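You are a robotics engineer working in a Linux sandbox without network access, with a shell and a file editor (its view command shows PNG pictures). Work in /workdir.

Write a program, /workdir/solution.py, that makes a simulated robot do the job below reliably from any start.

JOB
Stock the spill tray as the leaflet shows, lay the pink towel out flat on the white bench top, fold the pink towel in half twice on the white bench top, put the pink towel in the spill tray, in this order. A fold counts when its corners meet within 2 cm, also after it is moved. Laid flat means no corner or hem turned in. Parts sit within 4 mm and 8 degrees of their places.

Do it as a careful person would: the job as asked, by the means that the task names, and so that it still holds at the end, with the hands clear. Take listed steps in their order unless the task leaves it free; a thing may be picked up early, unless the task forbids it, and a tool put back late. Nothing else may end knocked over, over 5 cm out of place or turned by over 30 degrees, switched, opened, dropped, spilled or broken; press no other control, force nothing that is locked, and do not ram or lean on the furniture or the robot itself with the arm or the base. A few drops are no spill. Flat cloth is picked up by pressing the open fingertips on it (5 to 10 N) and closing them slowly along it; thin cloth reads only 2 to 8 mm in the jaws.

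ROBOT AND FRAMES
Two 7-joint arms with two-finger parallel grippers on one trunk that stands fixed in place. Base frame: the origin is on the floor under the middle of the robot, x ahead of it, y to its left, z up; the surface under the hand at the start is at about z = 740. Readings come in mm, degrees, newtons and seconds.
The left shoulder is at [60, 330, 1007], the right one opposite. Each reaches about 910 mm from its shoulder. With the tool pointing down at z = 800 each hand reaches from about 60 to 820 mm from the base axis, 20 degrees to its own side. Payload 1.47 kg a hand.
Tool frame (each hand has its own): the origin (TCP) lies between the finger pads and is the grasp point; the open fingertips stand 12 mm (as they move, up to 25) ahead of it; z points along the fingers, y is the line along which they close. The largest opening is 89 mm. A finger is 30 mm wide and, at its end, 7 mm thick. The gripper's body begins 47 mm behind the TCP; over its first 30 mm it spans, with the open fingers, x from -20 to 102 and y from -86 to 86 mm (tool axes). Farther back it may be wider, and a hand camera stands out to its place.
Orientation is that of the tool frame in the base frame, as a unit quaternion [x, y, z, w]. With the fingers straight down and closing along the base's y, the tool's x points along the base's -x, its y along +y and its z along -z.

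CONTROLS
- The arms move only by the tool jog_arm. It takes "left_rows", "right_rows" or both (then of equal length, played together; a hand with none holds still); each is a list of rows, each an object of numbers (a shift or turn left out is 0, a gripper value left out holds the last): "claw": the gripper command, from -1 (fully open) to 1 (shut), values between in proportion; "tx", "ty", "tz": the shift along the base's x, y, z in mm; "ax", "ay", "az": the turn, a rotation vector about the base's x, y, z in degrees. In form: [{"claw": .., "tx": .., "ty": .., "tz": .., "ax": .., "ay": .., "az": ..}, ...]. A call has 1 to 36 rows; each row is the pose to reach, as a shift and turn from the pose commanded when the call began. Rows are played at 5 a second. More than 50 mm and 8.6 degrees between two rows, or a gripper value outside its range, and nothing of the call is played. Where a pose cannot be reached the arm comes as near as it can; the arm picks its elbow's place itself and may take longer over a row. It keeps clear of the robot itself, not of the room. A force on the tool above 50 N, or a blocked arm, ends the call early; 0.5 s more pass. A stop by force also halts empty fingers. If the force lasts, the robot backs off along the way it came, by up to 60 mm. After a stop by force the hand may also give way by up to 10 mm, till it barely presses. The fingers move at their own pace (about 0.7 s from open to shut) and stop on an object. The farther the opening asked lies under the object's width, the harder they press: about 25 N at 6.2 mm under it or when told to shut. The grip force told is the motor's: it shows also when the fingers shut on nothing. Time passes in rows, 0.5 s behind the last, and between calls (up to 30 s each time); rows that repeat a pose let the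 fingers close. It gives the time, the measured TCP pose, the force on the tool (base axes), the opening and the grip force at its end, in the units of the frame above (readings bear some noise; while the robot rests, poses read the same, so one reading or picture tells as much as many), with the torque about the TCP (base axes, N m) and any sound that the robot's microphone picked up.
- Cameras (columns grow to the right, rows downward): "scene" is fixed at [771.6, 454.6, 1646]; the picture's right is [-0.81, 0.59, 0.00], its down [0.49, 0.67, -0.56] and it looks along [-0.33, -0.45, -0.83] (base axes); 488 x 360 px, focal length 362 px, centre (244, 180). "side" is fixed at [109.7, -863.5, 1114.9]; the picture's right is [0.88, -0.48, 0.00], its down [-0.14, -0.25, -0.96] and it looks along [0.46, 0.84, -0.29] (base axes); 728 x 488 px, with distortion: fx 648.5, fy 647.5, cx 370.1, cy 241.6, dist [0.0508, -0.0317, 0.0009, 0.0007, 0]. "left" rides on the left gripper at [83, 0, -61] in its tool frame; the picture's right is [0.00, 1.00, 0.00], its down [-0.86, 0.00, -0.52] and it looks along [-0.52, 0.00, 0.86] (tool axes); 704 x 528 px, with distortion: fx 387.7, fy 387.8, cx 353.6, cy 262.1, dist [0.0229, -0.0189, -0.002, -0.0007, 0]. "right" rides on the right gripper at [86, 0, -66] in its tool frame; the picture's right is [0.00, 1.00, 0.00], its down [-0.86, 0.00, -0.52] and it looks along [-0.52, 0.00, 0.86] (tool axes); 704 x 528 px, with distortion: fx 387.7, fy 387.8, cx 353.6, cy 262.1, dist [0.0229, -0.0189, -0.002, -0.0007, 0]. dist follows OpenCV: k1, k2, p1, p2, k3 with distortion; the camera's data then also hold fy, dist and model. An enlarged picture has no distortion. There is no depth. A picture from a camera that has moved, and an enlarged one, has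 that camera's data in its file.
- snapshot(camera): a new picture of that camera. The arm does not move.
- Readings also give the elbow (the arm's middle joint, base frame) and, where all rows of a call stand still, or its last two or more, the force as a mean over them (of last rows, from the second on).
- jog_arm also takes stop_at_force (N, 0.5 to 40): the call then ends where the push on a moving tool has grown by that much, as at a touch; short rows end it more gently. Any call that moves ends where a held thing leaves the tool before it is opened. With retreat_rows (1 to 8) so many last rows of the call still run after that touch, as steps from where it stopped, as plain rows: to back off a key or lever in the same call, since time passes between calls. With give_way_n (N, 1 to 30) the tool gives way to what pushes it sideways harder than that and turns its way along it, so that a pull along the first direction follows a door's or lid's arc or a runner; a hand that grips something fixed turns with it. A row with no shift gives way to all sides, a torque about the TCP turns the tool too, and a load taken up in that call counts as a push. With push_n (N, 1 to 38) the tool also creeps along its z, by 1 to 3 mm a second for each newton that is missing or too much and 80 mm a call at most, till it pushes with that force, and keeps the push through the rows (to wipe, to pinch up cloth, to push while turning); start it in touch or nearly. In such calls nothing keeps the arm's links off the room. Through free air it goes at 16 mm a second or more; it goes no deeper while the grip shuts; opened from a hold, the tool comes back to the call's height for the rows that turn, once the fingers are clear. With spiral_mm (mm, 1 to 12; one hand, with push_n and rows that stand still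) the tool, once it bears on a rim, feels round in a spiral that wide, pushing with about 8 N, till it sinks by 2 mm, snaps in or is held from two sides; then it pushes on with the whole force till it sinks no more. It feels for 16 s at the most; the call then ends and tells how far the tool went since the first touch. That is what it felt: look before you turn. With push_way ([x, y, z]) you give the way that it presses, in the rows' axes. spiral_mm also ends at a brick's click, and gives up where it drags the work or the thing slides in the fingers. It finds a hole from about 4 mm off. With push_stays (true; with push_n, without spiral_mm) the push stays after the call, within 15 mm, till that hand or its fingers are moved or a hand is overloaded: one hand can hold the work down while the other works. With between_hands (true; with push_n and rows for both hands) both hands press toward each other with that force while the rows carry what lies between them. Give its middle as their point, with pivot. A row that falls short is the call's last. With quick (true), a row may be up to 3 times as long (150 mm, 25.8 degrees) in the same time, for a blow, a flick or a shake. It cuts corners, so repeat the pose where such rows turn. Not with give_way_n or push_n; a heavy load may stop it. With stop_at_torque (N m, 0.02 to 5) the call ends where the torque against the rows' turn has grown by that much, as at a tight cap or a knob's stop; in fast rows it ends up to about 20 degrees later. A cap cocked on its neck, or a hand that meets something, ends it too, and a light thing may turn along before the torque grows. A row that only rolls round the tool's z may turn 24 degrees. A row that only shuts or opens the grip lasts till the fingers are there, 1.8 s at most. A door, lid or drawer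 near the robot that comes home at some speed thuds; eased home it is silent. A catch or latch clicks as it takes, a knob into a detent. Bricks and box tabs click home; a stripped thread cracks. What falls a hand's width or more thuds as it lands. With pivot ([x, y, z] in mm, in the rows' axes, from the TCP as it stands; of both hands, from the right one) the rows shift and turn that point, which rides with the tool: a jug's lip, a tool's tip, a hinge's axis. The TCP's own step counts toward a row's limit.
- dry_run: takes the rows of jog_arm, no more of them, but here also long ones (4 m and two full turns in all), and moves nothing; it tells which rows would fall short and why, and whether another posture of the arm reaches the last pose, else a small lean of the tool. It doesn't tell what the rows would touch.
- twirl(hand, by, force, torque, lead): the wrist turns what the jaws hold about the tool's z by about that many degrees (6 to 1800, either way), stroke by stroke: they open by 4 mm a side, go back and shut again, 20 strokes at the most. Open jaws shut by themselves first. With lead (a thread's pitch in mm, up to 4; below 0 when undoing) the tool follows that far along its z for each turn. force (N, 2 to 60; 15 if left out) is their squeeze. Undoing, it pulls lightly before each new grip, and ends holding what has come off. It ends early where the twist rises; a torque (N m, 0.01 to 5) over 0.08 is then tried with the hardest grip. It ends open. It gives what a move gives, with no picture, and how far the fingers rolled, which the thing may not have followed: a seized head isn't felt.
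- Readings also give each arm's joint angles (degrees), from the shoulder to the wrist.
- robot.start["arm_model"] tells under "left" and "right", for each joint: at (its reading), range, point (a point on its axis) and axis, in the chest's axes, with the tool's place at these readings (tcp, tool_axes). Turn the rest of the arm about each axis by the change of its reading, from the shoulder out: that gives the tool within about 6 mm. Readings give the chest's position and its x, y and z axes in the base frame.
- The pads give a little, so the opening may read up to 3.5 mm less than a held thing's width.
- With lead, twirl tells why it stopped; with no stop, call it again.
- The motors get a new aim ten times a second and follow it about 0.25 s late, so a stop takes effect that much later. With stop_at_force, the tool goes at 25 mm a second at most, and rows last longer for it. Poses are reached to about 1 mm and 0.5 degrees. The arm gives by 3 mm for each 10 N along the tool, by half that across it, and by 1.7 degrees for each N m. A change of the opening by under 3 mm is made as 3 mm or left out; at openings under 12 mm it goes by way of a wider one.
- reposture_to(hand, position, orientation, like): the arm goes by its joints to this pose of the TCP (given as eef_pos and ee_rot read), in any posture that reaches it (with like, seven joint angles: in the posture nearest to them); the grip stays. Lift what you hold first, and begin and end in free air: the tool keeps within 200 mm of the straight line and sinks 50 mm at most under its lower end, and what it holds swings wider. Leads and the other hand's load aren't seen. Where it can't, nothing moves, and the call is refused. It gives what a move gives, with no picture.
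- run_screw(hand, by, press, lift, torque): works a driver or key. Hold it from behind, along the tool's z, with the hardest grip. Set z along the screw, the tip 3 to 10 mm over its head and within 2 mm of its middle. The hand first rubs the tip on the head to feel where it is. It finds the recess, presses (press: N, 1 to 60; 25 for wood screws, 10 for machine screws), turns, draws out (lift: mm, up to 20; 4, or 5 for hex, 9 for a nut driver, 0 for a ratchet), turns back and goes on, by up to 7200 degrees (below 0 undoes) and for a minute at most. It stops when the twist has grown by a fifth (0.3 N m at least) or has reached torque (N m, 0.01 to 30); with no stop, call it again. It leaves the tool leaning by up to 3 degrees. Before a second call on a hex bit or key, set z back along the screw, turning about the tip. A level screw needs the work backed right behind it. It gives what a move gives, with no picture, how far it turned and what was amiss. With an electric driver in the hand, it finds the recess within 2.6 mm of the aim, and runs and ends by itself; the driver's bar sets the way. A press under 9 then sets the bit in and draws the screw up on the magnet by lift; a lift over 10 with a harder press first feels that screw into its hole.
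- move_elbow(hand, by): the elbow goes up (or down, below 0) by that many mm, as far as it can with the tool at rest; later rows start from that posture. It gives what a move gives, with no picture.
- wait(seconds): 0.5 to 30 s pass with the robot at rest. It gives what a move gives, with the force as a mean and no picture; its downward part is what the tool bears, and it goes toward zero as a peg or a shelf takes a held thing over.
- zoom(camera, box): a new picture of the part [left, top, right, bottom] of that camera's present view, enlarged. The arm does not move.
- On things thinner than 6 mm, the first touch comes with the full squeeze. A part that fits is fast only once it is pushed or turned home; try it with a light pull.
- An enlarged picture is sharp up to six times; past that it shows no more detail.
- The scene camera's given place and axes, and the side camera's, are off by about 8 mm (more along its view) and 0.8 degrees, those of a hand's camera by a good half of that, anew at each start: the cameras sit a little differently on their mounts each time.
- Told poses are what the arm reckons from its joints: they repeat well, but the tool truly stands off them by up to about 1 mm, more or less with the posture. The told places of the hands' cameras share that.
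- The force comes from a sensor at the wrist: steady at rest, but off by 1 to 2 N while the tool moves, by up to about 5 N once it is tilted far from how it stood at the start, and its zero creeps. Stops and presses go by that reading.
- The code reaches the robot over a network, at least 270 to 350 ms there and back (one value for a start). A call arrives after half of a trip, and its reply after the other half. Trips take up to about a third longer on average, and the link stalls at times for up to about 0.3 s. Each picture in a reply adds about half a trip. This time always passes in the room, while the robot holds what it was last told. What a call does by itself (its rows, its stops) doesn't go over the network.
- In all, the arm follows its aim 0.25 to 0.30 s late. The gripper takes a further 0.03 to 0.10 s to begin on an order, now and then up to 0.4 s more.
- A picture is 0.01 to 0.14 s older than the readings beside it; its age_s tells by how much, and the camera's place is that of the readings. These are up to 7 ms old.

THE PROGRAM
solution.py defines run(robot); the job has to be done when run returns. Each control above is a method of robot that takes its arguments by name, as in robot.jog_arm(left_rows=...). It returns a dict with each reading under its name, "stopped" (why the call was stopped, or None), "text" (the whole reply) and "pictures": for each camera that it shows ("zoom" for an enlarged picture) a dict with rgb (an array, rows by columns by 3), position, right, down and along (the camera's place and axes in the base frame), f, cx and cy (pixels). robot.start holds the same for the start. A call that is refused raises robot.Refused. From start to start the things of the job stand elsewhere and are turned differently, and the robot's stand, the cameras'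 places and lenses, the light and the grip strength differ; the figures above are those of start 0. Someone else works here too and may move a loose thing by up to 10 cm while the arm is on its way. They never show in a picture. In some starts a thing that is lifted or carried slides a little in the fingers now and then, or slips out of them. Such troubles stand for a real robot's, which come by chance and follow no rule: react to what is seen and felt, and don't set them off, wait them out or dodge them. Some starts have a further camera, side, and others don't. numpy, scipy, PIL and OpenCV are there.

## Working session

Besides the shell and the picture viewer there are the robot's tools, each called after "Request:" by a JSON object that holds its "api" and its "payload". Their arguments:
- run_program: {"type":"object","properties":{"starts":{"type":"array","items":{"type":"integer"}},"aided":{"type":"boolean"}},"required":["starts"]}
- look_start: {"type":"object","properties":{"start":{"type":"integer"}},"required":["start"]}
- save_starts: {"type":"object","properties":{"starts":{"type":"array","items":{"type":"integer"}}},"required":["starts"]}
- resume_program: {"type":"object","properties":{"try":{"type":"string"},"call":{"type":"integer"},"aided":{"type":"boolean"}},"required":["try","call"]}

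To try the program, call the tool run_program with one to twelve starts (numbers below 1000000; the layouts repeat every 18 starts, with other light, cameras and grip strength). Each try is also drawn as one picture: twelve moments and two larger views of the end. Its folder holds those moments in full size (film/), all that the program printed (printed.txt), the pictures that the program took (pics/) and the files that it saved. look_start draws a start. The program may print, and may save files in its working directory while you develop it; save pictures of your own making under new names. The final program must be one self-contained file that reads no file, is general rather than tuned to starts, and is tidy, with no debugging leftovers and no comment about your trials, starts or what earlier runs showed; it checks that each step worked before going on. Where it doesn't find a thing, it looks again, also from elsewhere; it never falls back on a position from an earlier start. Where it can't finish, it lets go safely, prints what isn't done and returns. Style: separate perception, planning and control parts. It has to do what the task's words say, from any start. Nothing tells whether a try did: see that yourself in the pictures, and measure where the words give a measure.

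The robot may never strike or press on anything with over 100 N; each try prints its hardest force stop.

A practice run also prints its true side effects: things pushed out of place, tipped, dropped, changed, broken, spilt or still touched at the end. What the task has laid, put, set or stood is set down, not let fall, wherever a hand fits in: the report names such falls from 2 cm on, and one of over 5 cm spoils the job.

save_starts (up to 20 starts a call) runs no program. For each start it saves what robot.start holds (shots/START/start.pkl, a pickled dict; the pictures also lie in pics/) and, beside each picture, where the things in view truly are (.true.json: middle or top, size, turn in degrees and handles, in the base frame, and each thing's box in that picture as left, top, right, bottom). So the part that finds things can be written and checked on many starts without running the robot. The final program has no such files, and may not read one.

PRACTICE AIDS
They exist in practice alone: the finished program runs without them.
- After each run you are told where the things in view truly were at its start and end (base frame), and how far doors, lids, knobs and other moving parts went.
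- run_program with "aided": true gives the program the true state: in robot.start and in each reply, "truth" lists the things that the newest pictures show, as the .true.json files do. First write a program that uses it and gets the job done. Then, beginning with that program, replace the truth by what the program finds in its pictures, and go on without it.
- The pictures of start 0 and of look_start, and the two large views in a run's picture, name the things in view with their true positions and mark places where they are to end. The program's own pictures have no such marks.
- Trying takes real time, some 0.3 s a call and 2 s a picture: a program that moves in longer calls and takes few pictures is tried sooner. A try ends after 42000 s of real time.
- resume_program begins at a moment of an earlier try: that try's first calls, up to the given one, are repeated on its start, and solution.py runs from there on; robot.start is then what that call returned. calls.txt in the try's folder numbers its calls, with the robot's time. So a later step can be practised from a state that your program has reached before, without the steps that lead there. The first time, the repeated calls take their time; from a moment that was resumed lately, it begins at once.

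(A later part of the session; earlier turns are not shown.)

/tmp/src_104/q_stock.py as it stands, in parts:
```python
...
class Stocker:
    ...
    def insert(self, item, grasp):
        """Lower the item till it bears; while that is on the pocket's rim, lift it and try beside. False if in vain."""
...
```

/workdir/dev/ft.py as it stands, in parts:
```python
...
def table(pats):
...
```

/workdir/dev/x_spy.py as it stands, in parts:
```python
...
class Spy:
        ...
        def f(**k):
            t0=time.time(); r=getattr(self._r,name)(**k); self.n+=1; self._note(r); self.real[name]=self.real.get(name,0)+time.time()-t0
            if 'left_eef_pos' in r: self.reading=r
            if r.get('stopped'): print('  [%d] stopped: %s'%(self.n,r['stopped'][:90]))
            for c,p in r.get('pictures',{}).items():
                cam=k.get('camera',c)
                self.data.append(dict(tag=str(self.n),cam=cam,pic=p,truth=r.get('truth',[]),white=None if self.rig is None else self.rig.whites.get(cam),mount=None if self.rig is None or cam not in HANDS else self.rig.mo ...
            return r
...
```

```bash
cd /workdir; cat dev/x_loop.py; cat dev/x_var.py; cat dev/x_carry.py | head -120
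```

```text
def record(spy,w,f,cloth,kind):
    for xy in f.loose_corners(cloth) if f.folds==2 else cloth.side_facing(-f.fold_faces)[:2]:
        way=-f.fold_faces; out=unit(way+across(way)*np.sign((xy-cloth.middle)@across(way))); p=at_height(xy-10*out,742+6*f.folds+4*kind.startswith('tray'))
        hand,poses=inspection(Room(w.world),p,out); w.park(OTHER[hand]); w.swing_over(hand,poses[0]); n=0; PAR['s']=PAR.get('s',0)+1
        for pose in poses if f.folds==2 else poses[::2]:
            r=w.rig.move(hand,pose,opening=89); v=w.rig.look_closely(hand,p,50)
            if r: print('  peer move',r,hand,pose.pos.round(),round(pose.yaw),pose.lean.round())
            if v is not None: n+=1; spy.data.pop(-2); spy.data[-1].update(kind=kind,stack=PAR['s'],xy=xy,out=out,way=way,order=list(ORDER),outline=cloth.outline,cycle=PAR['n'],hand=hand)
        print('  [%d] recorded'%spy.n,kind,hand,n,len(poses)); w.rise(hand)
def rubs(spy,w,f,rng,n,random):
    rig=w.rig; way=-f.fold_faces; A=np.array([way,across(way)]).T; first=True
    for _ in range(n):
        c=corners(spy)[ORDER]; push=float(rng.choice([1.5,3,6,10])); inset=float(rng.choice([16,30,45]))
        v=c[0,:2]-c[1:,:2].mean(0) if push<3 else c[:3,:2].mean(0)-c[3,:2]
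        v=14*(heading(bearing(way)+90*rng.integers(4)) if random else unit(v)); xy=c[3,:2]-inset*unit(way+across(way))
        if np.abs(c[:,:2]-c[0,:2]).max()>45 or outside_by(w.world.well,np.array([xy,xy+v])).max()>-22: print('  no rub'); return
        yaw=min((wound('right',xy,bearing(way)+t) for t in(-45,135)),key=lambda y:abs(y-middle_yaw('right',xy)))
        p=Pose(at_height(xy,744+32+25),yaw)
        if not Room(w.world).fits({'right':[p.at_z(778),p.at_z(778).shifted(v)]},0.,gap=3): print('  no room to rub'); return
        if first: w.swing_over('right',p); first=False
        rig.move('right',p.shifted(40*UP),p,opening=0,speed=150); z0=rig.force('right')[2]; pn=max(push+z0,1)
        rig.press(['right'],[0]*14,pn); h=rig.pose('right').pos[2]-769
        rig.call('jog_arm',push_n=pn,right_rows=[dict(tx=float(v[0]*s),ty=float(v[1]*s)) for s in np.linspace(0,1,9)[1:]]); F=rig.force('right')
        rig.move('right',rig.pose('right').shifted(60*UP),speed=60); rig.look('right'); d=corners(spy)[ORDER]
        print('  RUB',dict(push=push,inset=inset,z0=round(float(z0),1),h=round(h),F=round(float(F[2]),1),v=(v@A).round().tolist(),before=((c[:,:2]-c[0,:2])@A).round().tolist(),moved=((d-c)[:,:2]@A).round().tolist(),z=[(x[:,2]-747).tolist() for x in(c,d)]))
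PAR={'n':0}
def cycle(spy,w,f,vary,seconds):
    H=f.hands; G=f.finish.__func__.__globals__; rng=np.random.default_rng(int(abs(w.world.tray.xy[0])*1000))
    while time.time()-spy.t0<seconds:
        cloth=H.observe(f.folds or 0)
        if f.folds: f.notes=[(c,SURE) for c in f.loose_corners(cloth)]
        was=f.folds
        if was==1 and cloth.is_doubled and H.misses==0: record(spy,w,f,cloth,'strip'); cloth=H.observe(1)
        if f.folds is None or not cloth.has_folds(f.folds): f.folds=0 if cloth.has_folds(0) else None
        if was and not f.folds: print('  REJECTED',was)
        if f.folds==2:
            w.world.tray=w.find_tray(); intray=outside_by(w.world.well,cloth.middle)[0]<0
            if H.misses==0: record(spy,w,f,cloth,'tray' if intray else 'bench')
            if intray:
                rubs(spy,w,f,rng,3,False); cloth=H.observe(2); record(spy,w,f,cloth,'tray2'); rubs(spy,w,f,rng,3,True); cloth=H.observe(2); f.folds=None
        if f.folds==0 and H.misses==0: PAR['n']+=1; print('PAR',PAR['n'],vary(G,rng))
        room=Room(w.world)
        try:
            step={0:f.fold_once,1:f.fold_again,2:f.put_in_tray}.get(f.folds)
            if step is None or not step(room,cloth):
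                if step: print('  NO PLAN',f.folds)
                f.folds=None; f.spread(room,cloth)
        except (Mishap,spy.Refused) as e: print('  MISHAP',e,traceback.extract_tb(e.__traceback__)[-1].name); f.recover(room)
        except (KeyError,IndexError,ValueError): traceback.print_exc(file=__import__('sys').stdout); f.recover(room)
def run(robot):
    import sys; sys.stdout=open('log.txt','w',buffering=1)
    spy=Spy(robot); w=Worker(spy); spy.rig=w.rig
    try:
        do_stock(spy,w); print('TOWEL from',spy.n); spy.data=[]; f=Folder(w); trace_towel(spy,w,f); cycle(spy,w,f,vary,SECONDS)
    except Exception: traceback.print_exc(file=sys.stdout)
    spy.dump()
SECONDS=7200
def vary(G,rng): return dict(p='A',s=0)
def watch(spy,w,f,on=True):
    rig=w.rig; H=f.hands; G=f.finish.__func__.__globals__
    trace(spy,H,'follow_end',lambda r,*a:(r,corners(spy).round().tolist()))
    l0=H.let_go
    def let_go(sp,*a):
        p=np.mean([s.pos for s in sp.values()],0)-at_height(50*list(sp.values())[0].way,-30)
        if on and f.folds: rig.look('right'); print('   held',corners(spy).round().tolist(),[s.pos.round().tolist() for s in sp.values()])
        l0(sp,*a)
        if on and f.folds: snap(rig,p,130)
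    H.let_go=let_go
    c0=H.carry
    def carry(*a):
        try: c0(*a)
        except Mishap: print([l for l in rig.reading['text'].splitlines() if 'reach' in l or 'joint ang' in l or 'ft_force' in l]); raise
    H.carry=carry
def steps(f,n,folds=0,faces=None):
    f.folds=folds; f.fold_faces=None if faces is None else np.array(faces,float)
    for _ in range(n):
        cloth=f.hands.observe(f.folds); print('   has_folds',f.folds,cloth.has_folds(f.folds))
        if not {0:f.fold_once,1:f.fold_again,2:f.put_in_tray}[f.folds](Room(f.world),cloth): print('NO PLAN'); return
    f.hands.observe(f.folds)
def pinches(spy,w,f,variants):
    rig=w.rig; H=f.hands; G=f.finish.__func__.__globals__
    for take,push in variants:
        room=Room(w.world); room.fits=lambda *a,**k:True
        cloth=H.observe(1); starts,goals=second_fold(room,cloth)
        P={h:s.pose(*take) for h,s in starts.items()}
        H.approach(P); op=take[3]
        rig.follow({h:[p.shifted(20*UP),p] for h,p in P.items()},100,openings=dict.fromkeys(P,op))
        rig.press(P,[op]*6+list(np.arange(op-4,11.9,-4))+[0.]*4,push); rig.grip(dict.fromkeys(P,0.))
        print('VAR',take,push,[(rig.opening(h),(rig.pose(h).pos-P[h].pos).round(1)) for h in P])
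        rig.follow({h:[rig.pose(h).shifted(45*UP)] for h in P},60)
        rig.look('right'); rig.look('left'); print('   ',[rig.opening(h) for h in P],corners(spy).round().tolist(),rig.pose('right').pos)
        rig.follow({h:[rig.pose(h).shifted([0,-4,-38])] for h in P},60); H.release(P,50)
def hang(spy,rig):
    c=corners(spy)[ORDER]; p=rig.pose('right'); tip=p.to_base([0,0,25.])
    d=np.linalg.norm(c-tip,axis=1); return 'HANG dist %s drop %s'%((d[1:]-d[0]).round(),(c[0,2]-c[1:,2]).round())
def bench_moves(spy,w,f,n,prep=lambda k:None):
    """pick the folded towel up and lay it on the same spot"""
    rig=w.rig; H=f.hands; G=f.finish.__func__.__globals__
    for k in range(n):
        prep(k); cloth=H.observe(2); start=into_tray(Room(w.world),cloth,f.fold_faces)[0]
        start=H.scoop(cloth,start); rig.look('right'); print('   clamped',rel(spy,-f.fold_faces),corners(spy)[ORDER[0]])
        H.carry({'right':[leaning_out('right',p) for p in start.poses(G['LIFT'])]},100)
        snap(rig,rig.pose('right').pos-100*UP,130); print('  ',hang(spy,rig))
        H.carry({'right':[leaning_out('right',p) for p in start.poses(((-230,215,0,10),(-230,172,0,10),(-160,160,0,10),(-105,135,3,10))+G['LAY'][4:])]},70)
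        H.let_go({'right':start})
def folds(f):
    f.folds=0
    for step in (f.fold_once,f.fold_again): step(Room(f.world),f.hands.observe(f.folds))
def set_scoop(G,lean,depth,end=None,op=62,up=None):
    up=5.3+(lean-38)*0.09 if up is None else up; end=depth if end is None else end
    G['SCOOP']=((15,60,lean,op),(15,up,lean,op),(-depth,up,lean,op))
    G['CLAMP']=tuple((-np.interp(o,[10,38],[end,depth]),up+.5,lean,o) for o in np.arange(op-4.0,9,-4))
def set_lay(G,lean):
    d=(10-lean)*0.25
    G['LAY']=((-255,225,0,SHUT),(-255,182,0,SHUT),(-205,165,min(lean,0),SHUT),(-165,132,lean,SHUT),(-120,98,lean,SHUT),(-70,60,lean,SHUT),(-38-d,32+d/2,lean,SHUT),(-24-d,22+d/2,lean,SHUT))
    lg=G.setdefault('LG0',G['letting_go'])
    def letting(steps):
        a,u,l,_=steps[-1]
        if l>=10: return lg(steps)
        return tuple((a+w+m*d,u+h,l+m*(10-l)*0.8,SHUT+w) for w,h,m in((8,0,0),(16,0,0),(24,1,0),(31,4,.25),(36,8,.5),(36,10,.75),(36,12,1)))
    G['letting_go']=letting
def roof(spy,w,f,op=86,push=15,shut=0,along=False,back=0,side=0,lift=70,rpush=6,pics=False,wipe=(20,45),back_wipe=0):
    """pinch the packet from above, lift it, set it down again"""
    H=f.hands; rig=w.rig; c=H.observe(2); ORDER[:]=ORDER or list(np.argsort(corners(spy)[:,2]))
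    k=c.side_facing(f.fold_faces); way=unit(k[0]+k[1]-k[2]-k[3]); mid=k.mean(0)-back*way-side*across(way)
    sp=Spine(at_height(mid,740),way,0); show=lambda t:print('  ',t,spy.local({'right':sp}),rig.opening('right'),rig.pose('right').pos[2])
    yaw=min((wound('right',mid,bearing(way)+t+90*along) for t in(0,180)),key=lambda y:abs(y-middle_yaw('right',mid)))
    p=Pose(at_height(mid,740+24+fingertip_lead(op)+8),yaw); H.approach({'right':p}); rig.move('right',p,opening=op,speed=100); show('over')
    rig.press(['right'],[op]*8+list(np.arange(op-4,max(shut,20),-4))+[shut]*4,push); rig.grip({'right':shut}); show('shut')
    if pics: snap(rig,at_height(mid,770),110,('scene',))
    q=rig.pose('right'); rig.move('right',q.shifted(lift*UP),speed=50); show('lifted')
    if pics: snap(rig,at_height(mid,730+lift),110,('scene',))
    v=wipe[0]*way+wipe[1]*across(way); b=back_wipe*unit(v)
    rig.move('right',q.shifted(at_height(-v,70)),speed=80); rig.move('right',q.shifted(at_height(-v,56)),q.shifted(at_height(b,22)),q.shifted(8*UP),speed=40); show('down')
    rig.press(['right'],[shut]*3+list(np.linspace(rig.opening('right')+6,op,14)),rpush); H.leave(['right']); show('left')
    if pics: snap(rig,at_height(mid,770),110,('scene',))
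    c=H.observe(2); rig.look_closely('left',at_height(c.middle,750),115)
def lay(spy,w,f,steps,along=False,off=(0,6),op=86,push=14,rpush=6,rop=86,drift=(0,0),pics=(),tray=True,stages=(),rows=14,lean=0):
    """pinch the packet from above (off: toward fold 2, toward fold 1), take it to the well, set it down by steps (same axes, up)"""
    H=f.hands; rig=w.rig; c=H.observe(2); ORDER[:]=ORDER or list(np.argsort(corners(spy)[:,2]))
    k=c.side_facing(f.fold_faces); way=unit(k[0]+k[1]-k[2]-k[3]); mid=k.mean(0); T=w.world.tray
    z0=744 if outside_by(w.world.well,mid)[0]<0 else 740
    yaw=min((wound('right',mid,bearing(way)+t+90*along) for t in(0,180)),key=lambda y:abs(y-middle_yaw('right',mid)))
    p=Pose(at_height(mid+off[0]*way+off[1]*across(way),z0+24+fingertip_lead(op)+8),yaw,-lean*way); H.approach({'right':p}); rig.move('right',p,opening=op,speed=100)
    rig.press(['right'],[op]*8+list(np.arange(op-4,20,-4))+[0]*4,push); rig.grip({'right':0})
    if 'shut' in pics: rig.look_closely('right',rig.pose('right').to_base([30,0,15]),70)
    q=rig.pose('right'); rig.move('right',q.shifted(70*UP),speed=50)
    well=T.to_base(WELL_CENTRE) if tray else mid
    opts=[(heading(T.yaw+e),wound('right',well,yaw+T.yaw+e-bearing(way))) for e in(0,180)]
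    on,gy=min(opts,key=lambda o:abs(o[1]-middle_yaw('right',well))) if tray else (way,yaw)
    g=Pose(at_height(well+off[1]*across(on),778+4*tray),gy); sp=Spine(at_height(well,740+4*tray),on,0)
    def show(t):
        if t in pics: rig.look_closely('right',rig.pose('right').to_base([30,0,15]),70)
        print('  ',t,spy.local({'right':sp}),rig.opening('right'),round(rig.pose('right').pos[2]),round(rig.force('right')[2],1))
    P=[replace(g.shifted(at_height(s[0]*on+s[1]*across(on),s[2])),lean=(s[3] if len(s)>3 else 0)*(on if along else across(on))) for s in steps]
    rig.move('right',*([x.at_z(1050) for x in swinging(q,P[0])] if z0==740 and tray else []),P[0],speed=100); rig.look('right'); show(0)
    cuts=[1,*stages,len(P)]
    for a,b in zip(cuts,cuts[1:]): rig.move('right',*P[a:b],speed=40); show(b-1)
    D=drift[0]*on+drift[1]*across(on); o0=rig.opening('right'); ops=list(np.linspace(o0+6,rop,rows))
    if rpush: rig.press(['right'],[0]*3+ops,rpush,{'right':D})
    else: rig.play({'right':[rig.pose('right').shifted((o-o0)*D) for o in ops]},ops)
    show('open'); H.leave(['right'])
    f.fold_faces=on; w.world.towel=rectangle((100,100),well); c=H.observe(2); rig.look_closely('right' if c.middle[1]<-110 else 'left',at_height(c.middle,750),130)
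def intray(spy,w,f,end=180):
    f.fold_faces=heading(w.world.tray.yaw+end); w.world.towel=w.world.well; c=f.hands.observe(2); ORDER[:]=ORDER or list(np.argsort(corners(spy)[:,2])); return c
def rub(spy,w,f,at,moves,op=0,along=False,z=36):
    """press at a spot of the well (packet axes) and drag: moves = (push, ahead, aside)"""
    rig=w.rig; on=f.fold_faces; well=w.world.tray.to_base(WELL_CENTRE); sp=Spine(at_height(well,744),on,0); xy=well+at[0]*on+at[1]*across(on)
    yaw=min((wound('right',xy,bearing(on)+t+90*along) for t in(0,180)),key=lambda y:abs(y-middle_yaw('right',xy)))
    p=Pose(at_height(xy,744+z+fingertip_lead(op)),yaw); rig.move('right',p.shifted(50*UP),p,opening=op,speed=150)
    for push,a,b in moves:
        rig.press(['right'],[op]*8,push); v=a*on+b*across(on)
        rig.call('jog_arm',push_n=push,right_rows=[dict(tx=float(v[0]*s),ty=float(v[1]*s)) for s in np.linspace(0,1,9)[1:]])
        print('   rub',push,a,b,spy.local({'right':sp}),round(rig.pose('right').pos[2]-744-fingertip_lead(op)),rig.force('right').round(1))
    rig.move('right',rig.pose('right').shifted(50*UP),speed=60); print('   up',spy.local({'right':sp}))
HOOK=((-100,0,150),(-100,0,105),(-55,0,88),(-10,0,58),(25,0,30),(38,0,15))
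def hook(spy,w,f,steps=HOOK,**k):
    lay(spy,w,f,steps,**{**dict(along=True,off=(56,0),op=76,lean=5,rpush=0,drift=(0.5,0),rop=76),**k})
```

```bash
cd /workdir; cat > dev/reg.py <<'E'
import sys,re; sys.path.insert(0,'/workdir/dev')
import numpy as np
from ft import table
np.set_printoptions(precision=2,suppress=True,linewidth=160)
R=[r for r in table(sys.argv[1:]) if len(r['rel'])>=3 and len(r['rel'][2])==3]
ang=np.array([float(re.match(r'a(\S+)',[e for e in r['ev'] if e[0]=='a'][-1])[1]) for r in R])
f1=np.array([r['rel'][1] for r in R],float); f2=np.array([r['rel'][2] for r in R],float); rd=np.array([r['read'][-1] for r in R])
def fit(name,y,X,names):
    A=np.c_[np.ones(len(y)),*X]; c,*_=np.linalg.lstsq(A,y,rcond=None); res=y-A@c; s=res.std()*np.sqrt(len(y)/(len(y)-A.shape[1])); se=s*np.sqrt(np.diag(np.linalg.inv(A.T@A)))
    print(name,'mean %.1f sd %.1f -> %.1f |'%(y.mean(),y.std(),s),*['%s %.2f(%.2f)'%(n,a,b) for n,a,b in zip(['c']+names,c,se)]); return res
X=[ang,rd[:,0]-9.5,rd[:,1]-8.5,f1[:,0,0]-6,f1[:,0,1]-13,f1[:,1,0],f1[:,1,1]]; N=['ang','rl','rr','R_out','R_y','L_out','L_y']
for k in range(3):
  for j in range(2): fit('L%d%s'%(k+2,'ol'[j]),f2[:,k,j],X,N)
for j in range(2): fit('L3-L4'+'ol'[j],f2[:,1,j]-f2[:,2,j],X,N)
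print(np.corrcoef(f2.reshape(len(R),-1).T))
T=[(r['rel'][2],r['rel'][3]) for r in R if len(r['rel'])>3 and r['ev'][-1].endswith('W') and len(r['rel'][3])==3]
b,t=np.array(T,float).transpose(1,0,2,3); print('transfer',len(T)); print((t-b).mean(0).ravel(),(t-b).std(0).ravel())
for k in range(3):
  for j in range(2): fit('dL%d%s'%(k+2,'ol'[j]),(t-b)[:,k,j],list(b.reshape(len(b),-1).T),['2o','2l','3o','3l','4o','4l'])
E
python3 dev/reg.py '129_*'; grep -n -A14 "PAR 1" runs/129_start80/log.txt | cut -c1-330
```

```text
L2o mean 0.1 sd 2.3 -> 1.4 | c 0.32(0.24) ang -0.10(0.05) rl -0.03(0.16) rr -0.08(0.18) R_out 0.12(0.05) R_y -0.08(0.10) L_out -0.05(0.06) L_y 0.73(0.09)
L2l mean -0.6 sd 3.7 -> 1.3 | c -0.88(0.24) ang 0.20(0.04) rl 0.03(0.16) rr 0.23(0.17) R_out -0.07(0.05) R_y -0.37(0.10) L_out 0.75(0.06) L_y 0.08(0.09)
L3o mean -2.0 sd 11.3 -> 8.1 | c -0.62(1.44) ang 1.09(0.27) rl -1.65(0.95) rr -2.95(1.04) R_out 0.25(0.32) R_y -1.69(0.59) L_out 0.28(0.37) L_y 0.91(0.55)
L3l mean 0.4 sd 10.0 -> 6.6 | c -1.66(1.17) ang -1.23(0.22) rl 0.08(0.77) rr 1.97(0.84) R_out -0.53(0.26) R_y 0.63(0.48) L_out 0.66(0.30) L_y -1.15(0.45)
L4o mean -17.0 sd 10.9 -> 9.5 | c -15.78(1.68) ang 0.90(0.31) rl -1.16(1.11) rr -2.24(1.21) R_out 0.06(0.37) R_y -1.15(0.68) L_out -0.20(0.43) L_y 0.88(0.64)
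L4l mean -2.2 sd 10.7 -> 6.9 | c -4.78(1.22) ang -1.15(0.23) rl 0.81(0.81) rr 0.96(0.88) R_out -1.18(0.27) R_y 1.08(0.50) L_out 0.79(0.32) L_y -1.16(0.47)
L3-L4o mean 15.0 sd 6.3 -> 6.5 | c 15.16(1.14) ang 0.19(0.21) rl -0.49(0.76) rr -0.71(0.82) R_out 0.19(0.25) R_y -0.54(0.46) L_out 0.49(0.30) L_y 0.03(0.44)
L3-L4l mean 2.6 sd 5.2 -> 4.1 | c 3.12(0.73) ang -0.07(0.14) rl -0.73(0.48) rr 1.01(0.53) R_out 0.65(0.16) R_y -0.46(0.30) L_out -0.13(0.19) L_y 0.01(0.28)
[[ 1.   -0.15  0.08 -0.17  0.19 -0.21]
 [-0.15  1.    0.42 -0.1   0.24 -0.09]
 [ 0.08  0.42  1.   -0.79  0.84 -0.64]
 [-0.17 -0.1  -0.79  1.   -0.64  0.88]
 [ 0.19  0.24  0.84 -0.64  1.   -0.52]
 [-0.21 -0.09 -0.64  0.88 -0.52  1.  ]]
transfer 33
[ 7.27 -5.58  3.58 -2.94  5.03  2.7 ] [5.09 4.09 6.55 5.87 8.54 6.69]
dL2o mean 7.3 sd 5.1 -> 5.2 | c 6.92(2.94) 2o -0.64(0.40) 2l -0.45(0.31) 3o 0.02(0.25) 3l 0.11(0.25) 4o 0.00(0.17) 4l -0.06(0.19)
dL2l mean -5.6 sd 4.1 -> 4.2 | c -2.84(2.38) 2o -0.03(0.33) 2l -0.07(0.25) 3o -0.10(0.20) 3l -0.32(0.21) 4o 0.13(0.14) 4l 0.27(0.15)
dL3o mean 3.6 sd 6.6 -> 7.2 | c 3.88(4.06) 2o 0.13(0.56) 2l -0.42(0.43) 3o 0.11(0.35) 3l -0.02(0.35) 4o -0.00(0.24) 4l 0.12(0.26)
dL3l mean -2.9 sd 5.9 -> 5.0 | c -1.08(2.86) 2o -0.54(0.39) 2l -0.18(0.30) 3o -0.35(0.24) 3l -0.26(0.25) 4o 0.12(0.17) 4l 0.29(0.18)
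dL4o mean 5.0 sd 8.5 -> 9.0 | c -1.29(5.09) 2o 0.25(0.70) 2l -0.62(0.53) 3o 0.41(0.43) 3l -0.03(0.44) 4o -0.43(0.30) 4l 0.20(0.32)
dL4l mean 2.7 sd 6.7 -> 6.7 | c 3.69(3.82) 2o -0.58(0.53) 2l -0.15(0.40) 3o -0.13(0.33) 3l 0.20(0.33) 4o 0.09(0.23) 4l -0.04(0.24)
130:PAR 1 {'p': 'A', 's': 0}
131-  [379] take {'left': '0@16', 'right': '1@15'} {'l': 6.4, 'r': 5.6}
132-  [384 t805] stretch ('span', 349, 'side', -1.0)
133-  [388 t814] lower_edge (2, [-15, 26], -7, 'seen-true', [[-1, -2], [-1, 0]])
134-  [391 t817] lower_edge (2, [2, 1], -6, 'seen-true', [[-1, -2], [-1, 0]])
135-  [394] smooth [6.0, 2.8] {'l':[[-12,12,-10],[-13,9,-8]],'r':[[-5,-3,-34],[-17,-3,-28]]}
136-  [399 t837] observe f1 cover 0.49 mid [447 236] ang -5 sides [381 137 380 124] mis [14 10  5] dbt 0.0 | open 0.51 top 767  REL [[0, 17], [-5, 2]]
137-  [411] recorded strip left 3 8
138-  [428] recorded strip left 5 9
139-  [431 t879] observe f1 cover 0.50 mid [447 236] ang -5 sides [381 136 381 125] mis [13 10  7] dbt 0.0 | open 0.51 top 767  REL [[0, 17], [-5, 2]]
140-  [439] take {'left': '2@122', 'right': '1@30'} {'l': 10.4, 'r': 8.0}
141-  [442 t910] follow_edge ({'l': [-38.0, -221.0], 'r': [-39.0, -220.0]}, '[[31,28,0],[31,22,23],[-132,8,193],[-140,6,173]]')
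142-  [443] before release [[31,28,0],[28,23,27],[-19,32,43],[-31,29,26]] [2. 0. 1.]
143-  [445] after release [[31,29,0],[31,23,22],[10,36,10],[4,35,19]]
144-  [452 t936] observe f2 cover 0.25 mid [414 102] ang -4 sides [194 145 174 126] mis [12 12 10] dbt 1.4 | open 0.27 top 773  REL [[0, -6], [-21, 7], [-26, 6]] z[0, 22, 10, 19] max 29
```

```bash
cd /workdir; cat src/e_cloth.py; cat dev/x_towel.py
```

```text
# ======================================================================================
# Perception: the towel
# ======================================================================================

OUTLINE_STEP = 2.0
# Size and allowed misfit of the towel when flat, folded once and folded twice.
TOWEL_SHAPES = (((TOWEL_LONG, TOWEL_SHORT), (13.0, 16.0, 20.0)),
                ((TOWEL_LONG, TOWEL_SHORT / 2), (20.0, 18.0, 26.0)),
                ((TOWEL_LONG / 2 - 6, TOWEL_SHORT / 2), (36.0, 22.0, 30.0)))


@dataclass(frozen=True)
class Tip:
    """A spot where the towel's outline juts out. doubt is the log of the odds against its being a bare corner."""
    xy: np.ndarray
    inward: np.ndarray
    doubt: float


@dataclass(frozen=True)
class Cloth:
    """The towel's outline from above, evenly spaced and anticlockwise; seen is False where it may go on unseen."""
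    outline: np.ndarray
    seen: np.ndarray
    view: View

    @property
    def is_whole(self):
        return self.seen.mean() > 0.985

    @property
    def middle(self):
        return middle_of(self.outline)

    @property
    def cover(self):
        return area_of(self.outline) / (TOWEL_LONG * TOWEL_SHORT)

    @property
    def is_doubled(self):
        """Whether it lies roughly as if folded, so that what looks like one corner is two or four."""
        return any(np.all(np.less(self.misfit(size), (50, 26, 60))) for size, _ in TOWEL_SHAPES[1:])

    def tips(self):
        before, after = (np.degrees(np.arctan2(*(np.roll(self.outline, steps, 0) - self.outline).T[::-1]))
                         for steps in (14, -14))
        angles = (before - after) % 360
        peaks = (angles < 140) & (angles == ndimage.minimum_filter1d(angles, 25, mode="wrap")) & self.seen
        return [Tip(self.outline[k], heading(after[k] + angles[k] / 2), self.doubt_at(k)) for k in np.flatnonzero(peaks)]

    def doubt_at(self, index):
        """A corner is square and sharp, and the cloth about it is smooth; a fold's end is blunt, round or creased."""
        legs = [np.take(self.outline, index + side * np.arange(3, 14), 0, mode="wrap") - self.outline[index]
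                for side in (-1, 1)]
        (first, first_foot), (second, second_foot) = (np.polyfit(np.arange(len(leg)), leg, 1) for leg in legs)
        angle = (bearing(first) - bearing(second)) % 360
        if not 65 < angle < 150:
            return -0.3 if angle < 90 else 8.0
        meeting = first_foot + first * np.linalg.solve(np.array([first, -second]).T, second_foot - first_foot)[0]
        roundness = np.linalg.norm(self.outline - self.outline[index] - meeting, axis=1).min() * np.tan(np.radians(angle / 2))
        return float(1.0 + 0.084 * max(angle - 90, 0) + 1.05 * min(roundness, 12)
                     + 1.4 * np.log(creasing(self.view, self.outline[index])))

    def corners(self):
        """Its four outermost points, anticlockwise, the first two being the ends of a long side."""
        box = cv2.boxPoints(cv2.minAreaRect(self.outline.astype(np.float32)))
        along = unit(max(box[1] - box[0], box[2] - box[1], key=norm))
        return self.outline[np.argmax(self.outline @ (rectangle((2, 2)) @ [along, across(along)]).T, 0)]

    def misfit(self, size):
        """By how much it differs from a rectangle of this size: in its sides, its straightness and its diagonals."""
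        corners = self.corners()
        sides = np.linalg.norm(np.roll(corners, -1, 0) - corners, axis=1)
        return (np.abs(sides - np.tile(size, 2)).max(), np.abs(outside_by(corners, self.outline)).max(),
                abs(norm(corners[0] - corners[2]) - norm(corners[1] - corners[3])))

    def has_folds(self, count):
        """Whether it has the shape of the towel lying flat, or folded in half so many times."""
        size, slack = TOWEL_SHAPES[count]
        if count == 0 and (self.cover < 0.96 or sum(tip.doubt < 3.2 for tip in self.tips()) < 4):
            return False
        return bool(np.all(np.less(self.misfit(size), slack)))

    def side_facing(self, way):
        """The corners, beginning with the ends of the side that faces that way."""
        turns = [np.roll(self.corners(), -k, 0) for k in range(4)]
        return max(turns, key=lambda corners: unit(corners[0] + corners[1] - corners[2] - corners[3]) @ way)

    def edge_near(self, xy, outward):
        """The point of the outline that lies on the line through xy in that direction."""
        offsets = self.outline - xy
        near = (np.abs(offsets @ across(outward)) < 12) & (np.abs(offsets @ outward) < 45)
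        return xy + outward * (np.median(offsets[near] @ outward) if near.any() else 0.0)

    def shift_from(self, earlier, around, most=14):
        """How far the outline around a spot lies from an earlier one; None if it is not the same there."""
        points = self.outline[self.seen & (np.linalg.norm(self.outline - around, axis=1) < 110)]
        if len(points) < 25:
            return None
        shifts = LevelMap((-most - 2,) * 2, (most + 3,) * 2, 1.0).points.reshape(-1, 2)
        misses = np.minimum(cKDTree(earlier.outline).query(points[None] - shifts[:, None])[0], 10).mean(1)
        best = np.argmin(misses + 0.02 * np.linalg.norm(shifts, axis=1))
        return shifts[best] if misses[best] < 5.5 and norm(shifts[best]) < most else None


def towel_mask(view):
    mask = cv2.morphologyEx(tint_mask(view, PINK).astype(np.uint8), cv2.MORPH_OPEN, np.ones((2, 2)))
    return cv2.morphologyEx(mask, cv2.MORPH_CLOSE, np.ones((3, 3)))


def creasing(view, xy, radius=22.0):
    """How steeply the towel's shade changes about this spot."""
    if not hasattr(view, "creases"):
        shade = np.log(cv2.GaussianBlur(view.rgb.sum(2, dtype=np.float32), (0, 0), 1.0) + 10)
        rows, columns = np.nonzero(cv2.erode(towel_mask(view), np.ones((7, 7))))
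        view.creases = np.stack([columns, rows], 1), np.hypot(*np.gradient(shade))[rows, columns]
    pixels, slopes = view.creases
    point = at_height(xy, BENCH_Z + TOWEL_LAYER)
    near = np.linalg.norm(pixels - view.project(point), axis=1) < radius / view.pixel_size(point)
    return max(np.percentile(slopes[near], 95), 0.004) if near.sum() > 10 else 0.06


def spot_cloth(view, thickness=TOWEL_LAYER, level=BENCH_Z):
    """The towel in a picture, or None. Its outline is the foot of its near edges and the top of its far ones."""
    contours = cv2.findContours(towel_mask(view), cv2.RETR_EXTERNAL, cv2.CHAIN_APPROX_NONE)[0]
    if not contours:
        return None
    pixels = max(contours, key=cv2.contourArea)[:, 0].astype(float)
    feet, tops = (view.on_level(pixels, level + z)[:, :2] for z in (TOWEL_LAYER / 2, thickness - TOWEL_LAYER / 2))
    if not 50 ** 2 < area_of(feet) < 1000 ** 2:
        return None
    onward = ndimage.gaussian_filter1d(feet, 4, axis=0, order=1, mode="wrap")
    points = np.where(((across(onward.T).T * (feet - view.position[:2])).sum(1) < 0)[:, None], tops, feet)
    points = ndimage.gaussian_filter1d(points, 1, axis=0, mode="wrap")
    lengths = np.cumsum(np.linalg.norm(points - np.roll(points, 1, 0), axis=1))
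    x, y, seen = (np.interp(np.arange(0, lengths[-1], OUTLINE_STEP), lengths, values, period=lengths[-1])
                  for values in (*points.T, clear_pixels(view, pixels, 2)))
    return Cloth(np.stack([x, y], 1), seen > 0.99, view)
def corners(spy): return np.array(spy.T['pink towel']['own_corners']) if 'pink towel' in spy.T else np.zeros((4,3))
def tinfo(spy):
    t=spy.T.get('pink towel')
    if not t: return ''
    c=corners(spy); d=np.linalg.norm(c[:,None,:2]-c[None,:,:2],axis=2)
    return 'open %.2f top %d z%s d01,12,23,30,02,13 %s'%(t['lies_open'],t['top_z'],(c[:,2]-743).astype(int).tolist(),[int(d[a,b]) for a,b in((0,1),(1,2),(2,3),(3,0),(0,2),(1,3))])
def rel(spy,way):
    """folded once: top corner minus bottom corner (out, along +y), near -y first; twice: L2..L4 minus L1 (out, toward the loose edge)"""
    c=corners(spy); A=np.array([way,across(way)]).T
    if np.ptp(c[:,:2]@A,axis=0).max()<120:
        order=ORDER or list(np.argsort(c[:,2])); c=c[order]; A[:,1]*=np.sign((c[:,:2].mean(0)-spy.T['pink towel']['centre'][:2])@A[:,1])
        d=np.linalg.norm(c[:,None,:2]-c[None,:,:2],axis=2).max()
        return ' REL %s z%s max %d'%(((c[1:,:2]-c[0,:2])@A).round().astype(int).tolist(),(c[:,2]-c[0,2]).astype(int).tolist(),d)
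    A[:,1]*=np.sign(A[1,1]); i=np.argsort(c[:,1]); r=[sorted(i[k:k+2],key=lambda j:BOTTOM.index(j) if BOTTOM else c[j,2]) for k in(0,2)]
    ORDER[:]=[r[1][0],r[1][1],r[0][1],r[0][0]]
    return ' REL %s'%np.array([(c[b,:2]-c[a,:2])@A for a,b in r]).round().astype(int).tolist()
ORDER=[]; BOTTOM=[]
def which(spy,xy):
    d=np.linalg.norm(corners(spy)[:,:2]-xy[:2],axis=1); return '%d@%d'%(d.argmin(),d.min())
def trace_towel(spy,w,f):
    H=f.hands; G=f.finish.__func__.__globals__
    inwell=lambda r:outside_by(w.world.well,r.middle)[0]<0
    def obs(r,folds=0,*a):
        c=r.corners(); sides=np.linalg.norm(np.roll(c,-1,0)-c,axis=1)
        return 'f%d cover %.2f mid %s ang %d sides %s mis %s dbt %s | %s'%(folds,r.cover,r.middle.astype(int),wrap(bearing(c[1]-c[0])-90,180),sides.round().astype(int),np.array(r.misfit(TOWEL_SHAPES[folds][0])).round().astype(int),np.sort([t.doubt for t in r.tips()])[:4].max(initial=0).round(1),tinfo(spy)[:18 if folds else 999]+(rel(spy,-f.fold_faces)+(' well %.0f %s'%(outside_by(w.world.well,r.outline).max(),(w.world.tray.to_local(r.middle)-WELL_CENTRE).round()) if inwell(r) else '') if folds else ''))
    trace(spy,H,'observe',obs)
    g=H.pinch
    def pinch(poses,pn):
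        tags={h:which(spy,p.pos) for h,p in poses.items()}
        try: g(poses,pn)
        except Mishap: print('  [%d] take FAILED'%spy.n,tags,{h:w.rig.pose(h).pos.round() for h in poses}); raise
        print('  [%d] take'%spy.n,tags,{h[0]:w.rig.opening(h) for h in poses})
    H.pinch=pinch
    p0=w.rig.press
    def press(hands,*a):
        r=p0(hands,*a)
        if min(w.rig.opening(h) for h in hands)<3 or len(hands)==1: print('  [%d] press'%spy.n,{h[0]:(w.rig.opening(h),w.rig.pose(h).pos[2],w.rig.force(h)[2]) for h in hands})
        return r
    w.rig.press=press
    trace(spy,H,'stretch',lambda r,room,hold,span:('span',round(r),'side',hold.side))
    pl=w.rig.play
    def play(paths,ops,**k):
        pl(paths,ops,**k)
        if ops[-1]==0: print('  [%d] scoop'%spy.n,{h[0]:(w.rig.opening(h),round(w.rig.force(h)[2],1)) for h in paths})
    w.rig.play=play
    def local(sps):
        out={}
        for h,sp in sps.items():
            c=corners(spy); c=c[np.argsort(np.linalg.norm(c[:,:2]-sp.pos[:2],axis=1))[:2 if f.folds==0 else 4]]
            if f.folds: c=corners(spy)[ORDER]
            else: c=c[np.argsort(c[:,2])]
            out[h[0]]=np.c_[(c[:,:2]-sp.pos[:2])@np.array([sp.way,across(sp.way)]).T,c[:,2]-743].round().astype(int).tolist()
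        return str(out if f.folds==0 else out.get('r','left only')).replace(' ','')
    spy.local=local
    trace(spy,H,'follow_edge',lambda r,cloth,sps,*a:({h[0]:r[h].round().tolist() for h in r},local({h:sps[h].shifted(r[h]) for h in r})))
    def cb(r,e):
        c=corners(spy); BOTTOM[:]=list(np.argsort(c[:,2])); t=c[BOTTOM[:2]]; t=t[np.argsort(-t[:,1])]
        return str((r[1],(r[0].middle-e.middle)[:2].round().tolist(),round(r[0].way-90),'seen-true',[(r[0].spot(h)-x)[:2].round().tolist() for h,x in zip(HANDS,t)])).replace('.0','')
    trace(spy,H,'lower_edge',cb)
    sd=H.smooth_down
    def smooth(hands,*a,**k):
        P={h:w.rig.pose(h).pos for h in hands}; c=corners(spy); I={h:min(BOTTOM[2:] if f.folds==0 and BOTTOM else range(4),key=lambda i:norm(c[i]-P[h])) for h in hands}; ops=[w.rig.opening(h) for h in hands]; sd(hands,*a,**k); c2=corners(spy)
        print('  [%d] smooth'%spy.n,ops,str({h[0]:[(x[I[h]]-P[h]).round().astype(int).tolist() for x in(c,c2)] for h in hands}).replace(' ',''))
    H.smooth_down=smooth
    lg=H.let_go
    def let_go(sps,steps):
        print('  [%d] before release'%spy.n,local(sps),w.rig.force('right').round()); lg(sps,steps); print('  [%d] after release'%spy.n,local(sps))
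    H.let_go=let_go
    spy.hang=None
    trace(spy,f,'shake_out',lambda r,*a:''); trace(spy,f,'recover',lambda r,*a:'')
    c0=H.carry
    def carry(paths,*a):
        try: c0(paths,*a)
        except Mishap: print('  [%d] carry LOST'%spy.n,{h[0]:(w.rig.opening(h),w.rig.pose(h).pos.round(),p[-1].pos.round()) for h,p in paths.items()}); raise
        if spy.hang is not None and len(paths)==1:
            p=w.rig.pose('right'); sp=spy.hang; spy.hang=None; way=turn2(p.yaw-sp.yaw)@sp.way; c=corners(spy)[ORDER]-p.to_base([0,0,25])
            print('  [%d] hanging'%spy.n,str(np.c_[c[:,:2]@np.array([way,across(way)]).T,c[:,2]].round().astype(int).tolist()).replace(' ',''),'lean',(p.lean@np.array([way,across(way)]).T).round())
    H.carry=carry
def do_towel(spy,w,more=lambda *a:0):
    f=Folder(w); trace_towel(spy,w,f); G=f.finish.__func__.__globals__; G['MOST_GOES']=15
    more(spy,w,f); p0=f.put_in_tray
    def put(*a):
        r=p0(*a)
        if r: f.spread=lambda *a:1/0
        return r
    f.put_in_tray=put
    f.finish(); print('DONE',spy.n,tinfo(spy))
def snap(rig,point,half=110,cams=('side','scene')):
    for cam in cams:
        if cam not in FIXED:
            try: FIXED[cam]=View(rig.robot._r.snapshot(camera=cam)['pictures'][cam],np.ones(3))
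            except Exception: FIXED[cam]=None
        v=FIXED[cam]
        if v is None: continue
        px=v.project(np.array(point,float)); r=half/v.pixel_size(point); h,w_=v.rgb.shape[:2]
        box=[max(px[0]-r*1.3,0),max(px[1]-r,0),min(px[0]+r*1.3,w_),min(px[1]+r,h)]
        if box[2]-box[0]>10 and box[3]-box[1]>10: rig.call('zoom',camera=cam,box=[int(b) for b in box]); return
FIXED={}
def closeup(w,hand,point,outward,elev,dist=230,half=55):
    rig=w.rig; point=np.array(point,float)
    eye=point+dist*at_height(outward*np.cos(np.radians(elev)),np.sin(np.radians(elev)))
    lean=max(90-elev-35,0); p=Pose(eye,wound(hand,eye,bearing(-outward)),-lean*outward); p=replace(p,pos=eye-p.axes@CAMERA_IN_TOOL)
    if not can_take(hand,p) or not Room(w.world).fits({hand:[p]},89): print('  cannot view',hand,elev,p.pos.round(),round(p.yaw)); return
    w.park(OTHER[hand])
    if abs(rig.pose(hand).yaw-p.yaw)>100 or rig.is_at(hand,parking(hand)): w.swing_over(hand,p)
    rig.move(hand,p,opening=89); v=rig.look(hand); px=v.project(point); r=max(half/v.pixel_size(point),44)
    rig.call('zoom',camera=hand,box=[int(b) for b in (px[0]-r*4/3,px[1]-r,px[0]+r*4/3,px[1]+r)])
```

```bash
cd /workdir; cat > dev/reg2.py <<'E'
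import sys,re,glob
import numpy as np
np.set_printoptions(precision=1,suppress=True,linewidth=180)
def rows(pats):
  out=[]
  for run in [r for a in pats for r in sorted(glob.glob('/workdir/runs/'+a))]:
    if not glob.glob(run+'/log.txt'): continue
    t=open(run+'/log.txt').read()
    for m in re.finditer(r"\[(\d+) t\d+\] observe f1 cover \S+ mid \[(.*?)\] ang (\S+) sides \[(.*?)\].*REL (\[\[.*\]\])\n.*take .*\{'l': (\S+), 'r': (\S+)\}\n.*follow_edge \((\{.*\}), '(.*)'\)\n.*before release (\S+).*\n.*after release (\S+)",t):
        if 'left' in m[9]: continue
        out.append(dict(id=run.split('start')[1]+'@'+m[1],mid=[int(x) for x in m[2].split()],ang=int(m[3]),sides=[int(x) for x in m[4].split()],f1=np.array(eval(m[5])),rd=(float(m[6]),float(m[7])),sh=eval(m[8]),fe=np.array(eval(m[9])),b=np.array(eval(m[10])),a=np.array(eval(m[11]))))
  return out
if __name__=='__main__':
  R=rows(sys.argv[1:])
  for r in sorted(R,key=lambda r:r['ang']): print('%-8s'%r['id'],'%3d'%r['ang'],r['mid'],r['sides'],r['f1'][0].tolist(),r['rd'],[list(map(int,v)) for v in r['sh'].values()],'L1',r['fe'][0,:2].tolist(),r['a'][0,:2].tolist(),'b',r['b'][2:].tolist(),'a',r['a'][2:].tolist())
  for k in('fe','b','a'): x=np.array([r[k] for r in R]); print(k,x.mean(0).ravel(),'\n ',x.std(0).ravel())
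E
python3 dev/reg2.py '129_*' | sed 's/, /,/g'
```

```text
73@959   -10 [431,244] [383,137,375,128] [0,9] (11.3,7.2) [[-53,-226],[-52,-227]] L1 [32,25] [31,25] b [[-22,31,48],[-32,25,19]] a [[21,34,10],[11,37,15]]
79@1178  -10 [432,238] [381,135,379,128] [2,12] (10.4,7.2) [[-47,-226],[-47,-225]] L1 [36,24] [36,24] b [[-15,32,45],[-23,26,31]] a [[17,34,15],[4,30,18]]
75@1144   -7 [444,250] [382,138,372,138] [10,14] (10.4,8.0) [[-35,-240],[-34,-236]] L1 [28,23] [29,23] b [[-20,26,48],[-28,18,24]] a [[31,25,14],[14,18,24]]
76@633    -7 [445,226] [380,140,371,134] [10,13] (8.3,8.3) [[-23,-218],[-26,-216]] L1 [33,21] [33,23] b [[-21,25,51],[-27,20,25]] a [[28,31,23],[5,27,22]]
78@1164   -7 [436,229] [379,137,371,137] [9,11] (8.8,7.6) [[-24,-217],[-23,-215]] L1 [26,30] [29,32] b [[-21,27,50],[-28,18,24]] a [[33,26,16],[14,23,22]]
80@1249   -7 [442,249] [382,137,370,135] [5,13] (10.4,9.9) [[-39,-232],[-39,-231]] L1 [28,21] [28,21] b [[-27,26,37],[-26,18,23]] a [[23,23,30],[-13,22,21]]
72@351    -6 [431,253] [378,136,381,128] [1,14] (11.1,8.0) [[-41,-236],[-43,-235]] L1 [27,28] [27,29] b [[-14,31,49],[-35,30,29]] a [[18,33,9],[7,37,24]]
81@1237   -6 [442,216] [382,138,369,135] [4,9] (10.9,10.4) [[-45,-203],[-43,-201]] L1 [30,24] [30,24] b [[-27,25,37],[-29,19,21]] a [[19,31,23],[7,29,28]]
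78@683    -5 [453,223] [381,136,368,136] [9,13] (11.2,7.1) [[-26,-212],[-31,-212]] L1 [33,20] [33,23] b [[-20,27,48],[-26,20,27]] a [[22,29,11],[14,25,29]]
80@431    -5 [447,236] [381,136,381,125] [0,17] (10.4,8.0) [[-38,-221],[-39,-220]] L1 [31,28] [31,29] b [[-19,32,43],[-31,29,26]] a [[10,36,10],[4,35,19]]
82@333    -5 [434,233] [381,133,366,137] [4,14] (10.6,7.9) [[-31,-213],[-33,-214]] L1 [31,32] [31,32] b [[-19,21,49],[-27,17,24]] a [[34,23,14],[20,23,25]]
72@1110   -4 [432,237] [382,137,377,123] [7,14] (6.1,8.0) [[-34,-223],[-39,-220]] L1 [28,27] [27,29] b [[-22,33,50],[-32,25,28]] a [[13,39,15],[5,36,21]]
77@351    -4 [437,238] [381,138,369,135] [6,12] (10.8,8.1) [[-24,-221],[-24,-221]] L1 [35,19] [35,19] b [[-21,27,47],[-26,21,24]] a [[25,30,22],[16,27,26]]
81@269    -4 [448,233] [382,137,376,127] [1,13] (10.9,6.8) [[-28,-219],[-28,-218]] L1 [37,17] [37,18] b [[-18,34,44],[-25,28,25]] a [[27,34,12],[16,36,13]]
73@346    -3 [435,242] [379,137,372,136] [12,12] (9.1,11.3) [[-4,-223],[-7,-224]] L1 [29,25] [29,25] b [[-19,27,49],[-28,16,22]] a [[31,23,16],[25,14,22]]
73@676    -3 [429,229] [382,134,372,132] [4,9] (11.3,10.3) [[-26,-208],[-27,-211]] L1 [32,29] [31,30] b [[-20,26,49],[-28,25,23]] a [[25,32,20],[8,28,24]]
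75@545    -3 [442,225] [379,135,369,137] [7,14] (9.9,10.4) [[-28,-210],[-28,-207]] L1 [29,28] [30,27] b [[-29,25,35],[-30,16,22]] a [[27,27,20],[16,19,26]]
79@967    -3 [433,239] [379,139,377,124] [4,13] (11.3,10.4) [[-21,-225],[-21,-222]] L1 [32,15] [32,16] b [[-24,32,47],[-30,27,30]] a [[11,36,8],[0,36,16]]
80@971    -3 [428,242] [373,141,367,135] [10,14] (8.8,8.4) [[-13,-233],[-19,-230]] L1 [31,18] [35,20] b [[-20,26,46],[-27,21,22]] a [[29,23,25],[11,21,26]]
81@1022   -3 [445,222] [381,138,377,123] [5,16] (6.0,10.9) [[-16,-204],[-16,-202]] L1 [32,14] [32,15] b [[-27,34,38],[-28,26,23]] a [[11,35,15],[-9,29,16]]
76@889    -1 [444,241] [382,135,372,140] [11,12] (10.2,9.3) [[-14,-223],[-15,-223]] L1 [32,27] [32,27] b [[-28,26,33],[-26,11,26]] a [[30,25,21],[8,16,23]]
79@567     0 [453,245] [376,136,379,124] [3,18] (11.3,8.4) [[-19,-227],[-20,-226]] L1 [29,26] [29,27] b [[-16,31,44],[-36,24,32]] a [[18,36,6],[14,39,13]]
81@746     0 [440,228] [380,138,369,135] [13,14] (9.1,10.4) [[-1,-218],[0,-217]] L1 [36,17] [34,17] b [[-20,30,45],[-25,16,24]] a [[25,26,25],[10,19,25]]
78@360     1 [440,186] [378,138,380,129] [5,7] (9.7,8.0) [[2,-166],[1,-165]] L1 [30,35] [31,34] b [[-26,23,43],[-25,13,30]] a [[48,18,13],[34,15,19]]
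76@377     2 [427,196] [370,138,380,135] [2,14] (7.7,9.0) [[7,-175],[7,-174]] L1 [31,24] [31,24] b [[-20,14,56],[-27,11,29]] a [[58,16,0],[44,18,15]]
79@314     2 [433,193] [374,128,378,137] [-10,10] (7.5,8.1) [[-14,-173],[-16,-171]] L1 [29,25] [29,25] b [[-22,21,53],[-35,26,28]] a [[36,31,15],[18,39,26]]
75@257     3 [461,219] [371,138,380,136] [6,12] (10.8,9.2) [[2,-195],[0,-193]] L1 [31,21] [24,25] b [[-19,20,47],[-27,15,24]] a [[22,23,18],[5,11,29]]
77@640     4 [424,201] [373,138,377,136] [3,13] (10.8,10.5) [[14,-164],[14,-163]] L1 [26,29] [26,30] b [[-19,19,48],[-28,18,24]] a [[24,20,16],[13,20,27]]
83@317     4 [435,210] [371,136,380,138] [7,10] (10.9,9.1) [[4,-179],[1,-178]] L1 [26,25] [25,28] b [[-19,21,51],[-26,15,27]] a [[27,26,15],[14,21,23]]
82@960     5 [424,192] [374,134,382,135] [-3,8] (7.9,6.9) [[1,-164],[4,-163]] L1 [29,26] [28,25] b [[-19,15,56],[-27,21,28]] a [[49,21,13],[30,16,30]]
72@781     6 [445,202] [366,139,378,135] [8,17] (8.4,6.7) [[27,-164],[22,-162]] L1 [30,26] [30,29] b [[-19,8,50],[-25,9,34]] a [[37,12,13],[20,15,19]]
80@672     6 [430,198] [368,138,379,134] [3,14] (9.2,9.7) [[14,-172],[10,-173]] L1 [34,29] [32,32] b [[-20,18,49],[-26,17,24]] a [[30,18,21],[11,16,31]]
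83@635     6 [433,191] [370,138,382,134] [6,11] (9.6,8.8) [[13,-165],[14,-164]] L1 [28,24] [29,24] b [[-23,18,47],[-28,13,26]] a [[38,15,16],[15,14,27]]
77@989     7 [429,193] [373,133,380,135] [2,10] (10.8,9.9) [[7,-163],[9,-160]] L1 [29,25] [26,26] b [[-19,24,49],[-27,22,23]] a [[24,26,19],[5,24,32]]
82@621     7 [445,189] [373,140,382,131] [3,12] (10.9,7.6) [[11,-163],[12,-162]] L1 [32,30] [34,29] b [[-20,14,54],[-27,15,22]] a [[48,17,14],[31,22,28]]
83@935     7 [436,196] [372,139,379,136] [5,14] (10.4,4.5) [[25,-155],[24,-155]] L1 [29,29] [26,30] b [[-22,12,45],[-26,10,30]] a [[40,11,9],[18,9,20]]
75@863     8 [447,189] [372,140,379,137] [7,11] (10.8,8.0) [[13,-157],[11,-153]] L1 [31,27] [30,27] b [[-20,13,55],[-26,9,31]] a [[39,14,15],[17,17,17]]
fe [  30.6   24.7    1.7   29.3   24.8   15.9 -132.    15.   195.3 -134.3   10.1  173.4] 
  [2.7 4.7 2.  2.5 4.2 6.7 4.7 8.3 5.6 5.4 6.1 3.5]
b [ 30.3  25.4   1.8  28.3  24.6  17.5 -21.   24.2  46.9 -27.9  19.2  25.8] 
  [3.  4.8 2.  3.1 5.4 8.3 3.4 6.7 5.4 2.9 5.8 3.4]
a [30.3 25.5  1.1 30.3 24.8 12.6 28.3 25.9 15.6 13.  23.9 22.7] 
  [ 3.   4.6  1.5  3.   5.   5.8 11.   7.4  5.8 10.7  8.4  5.1]
```

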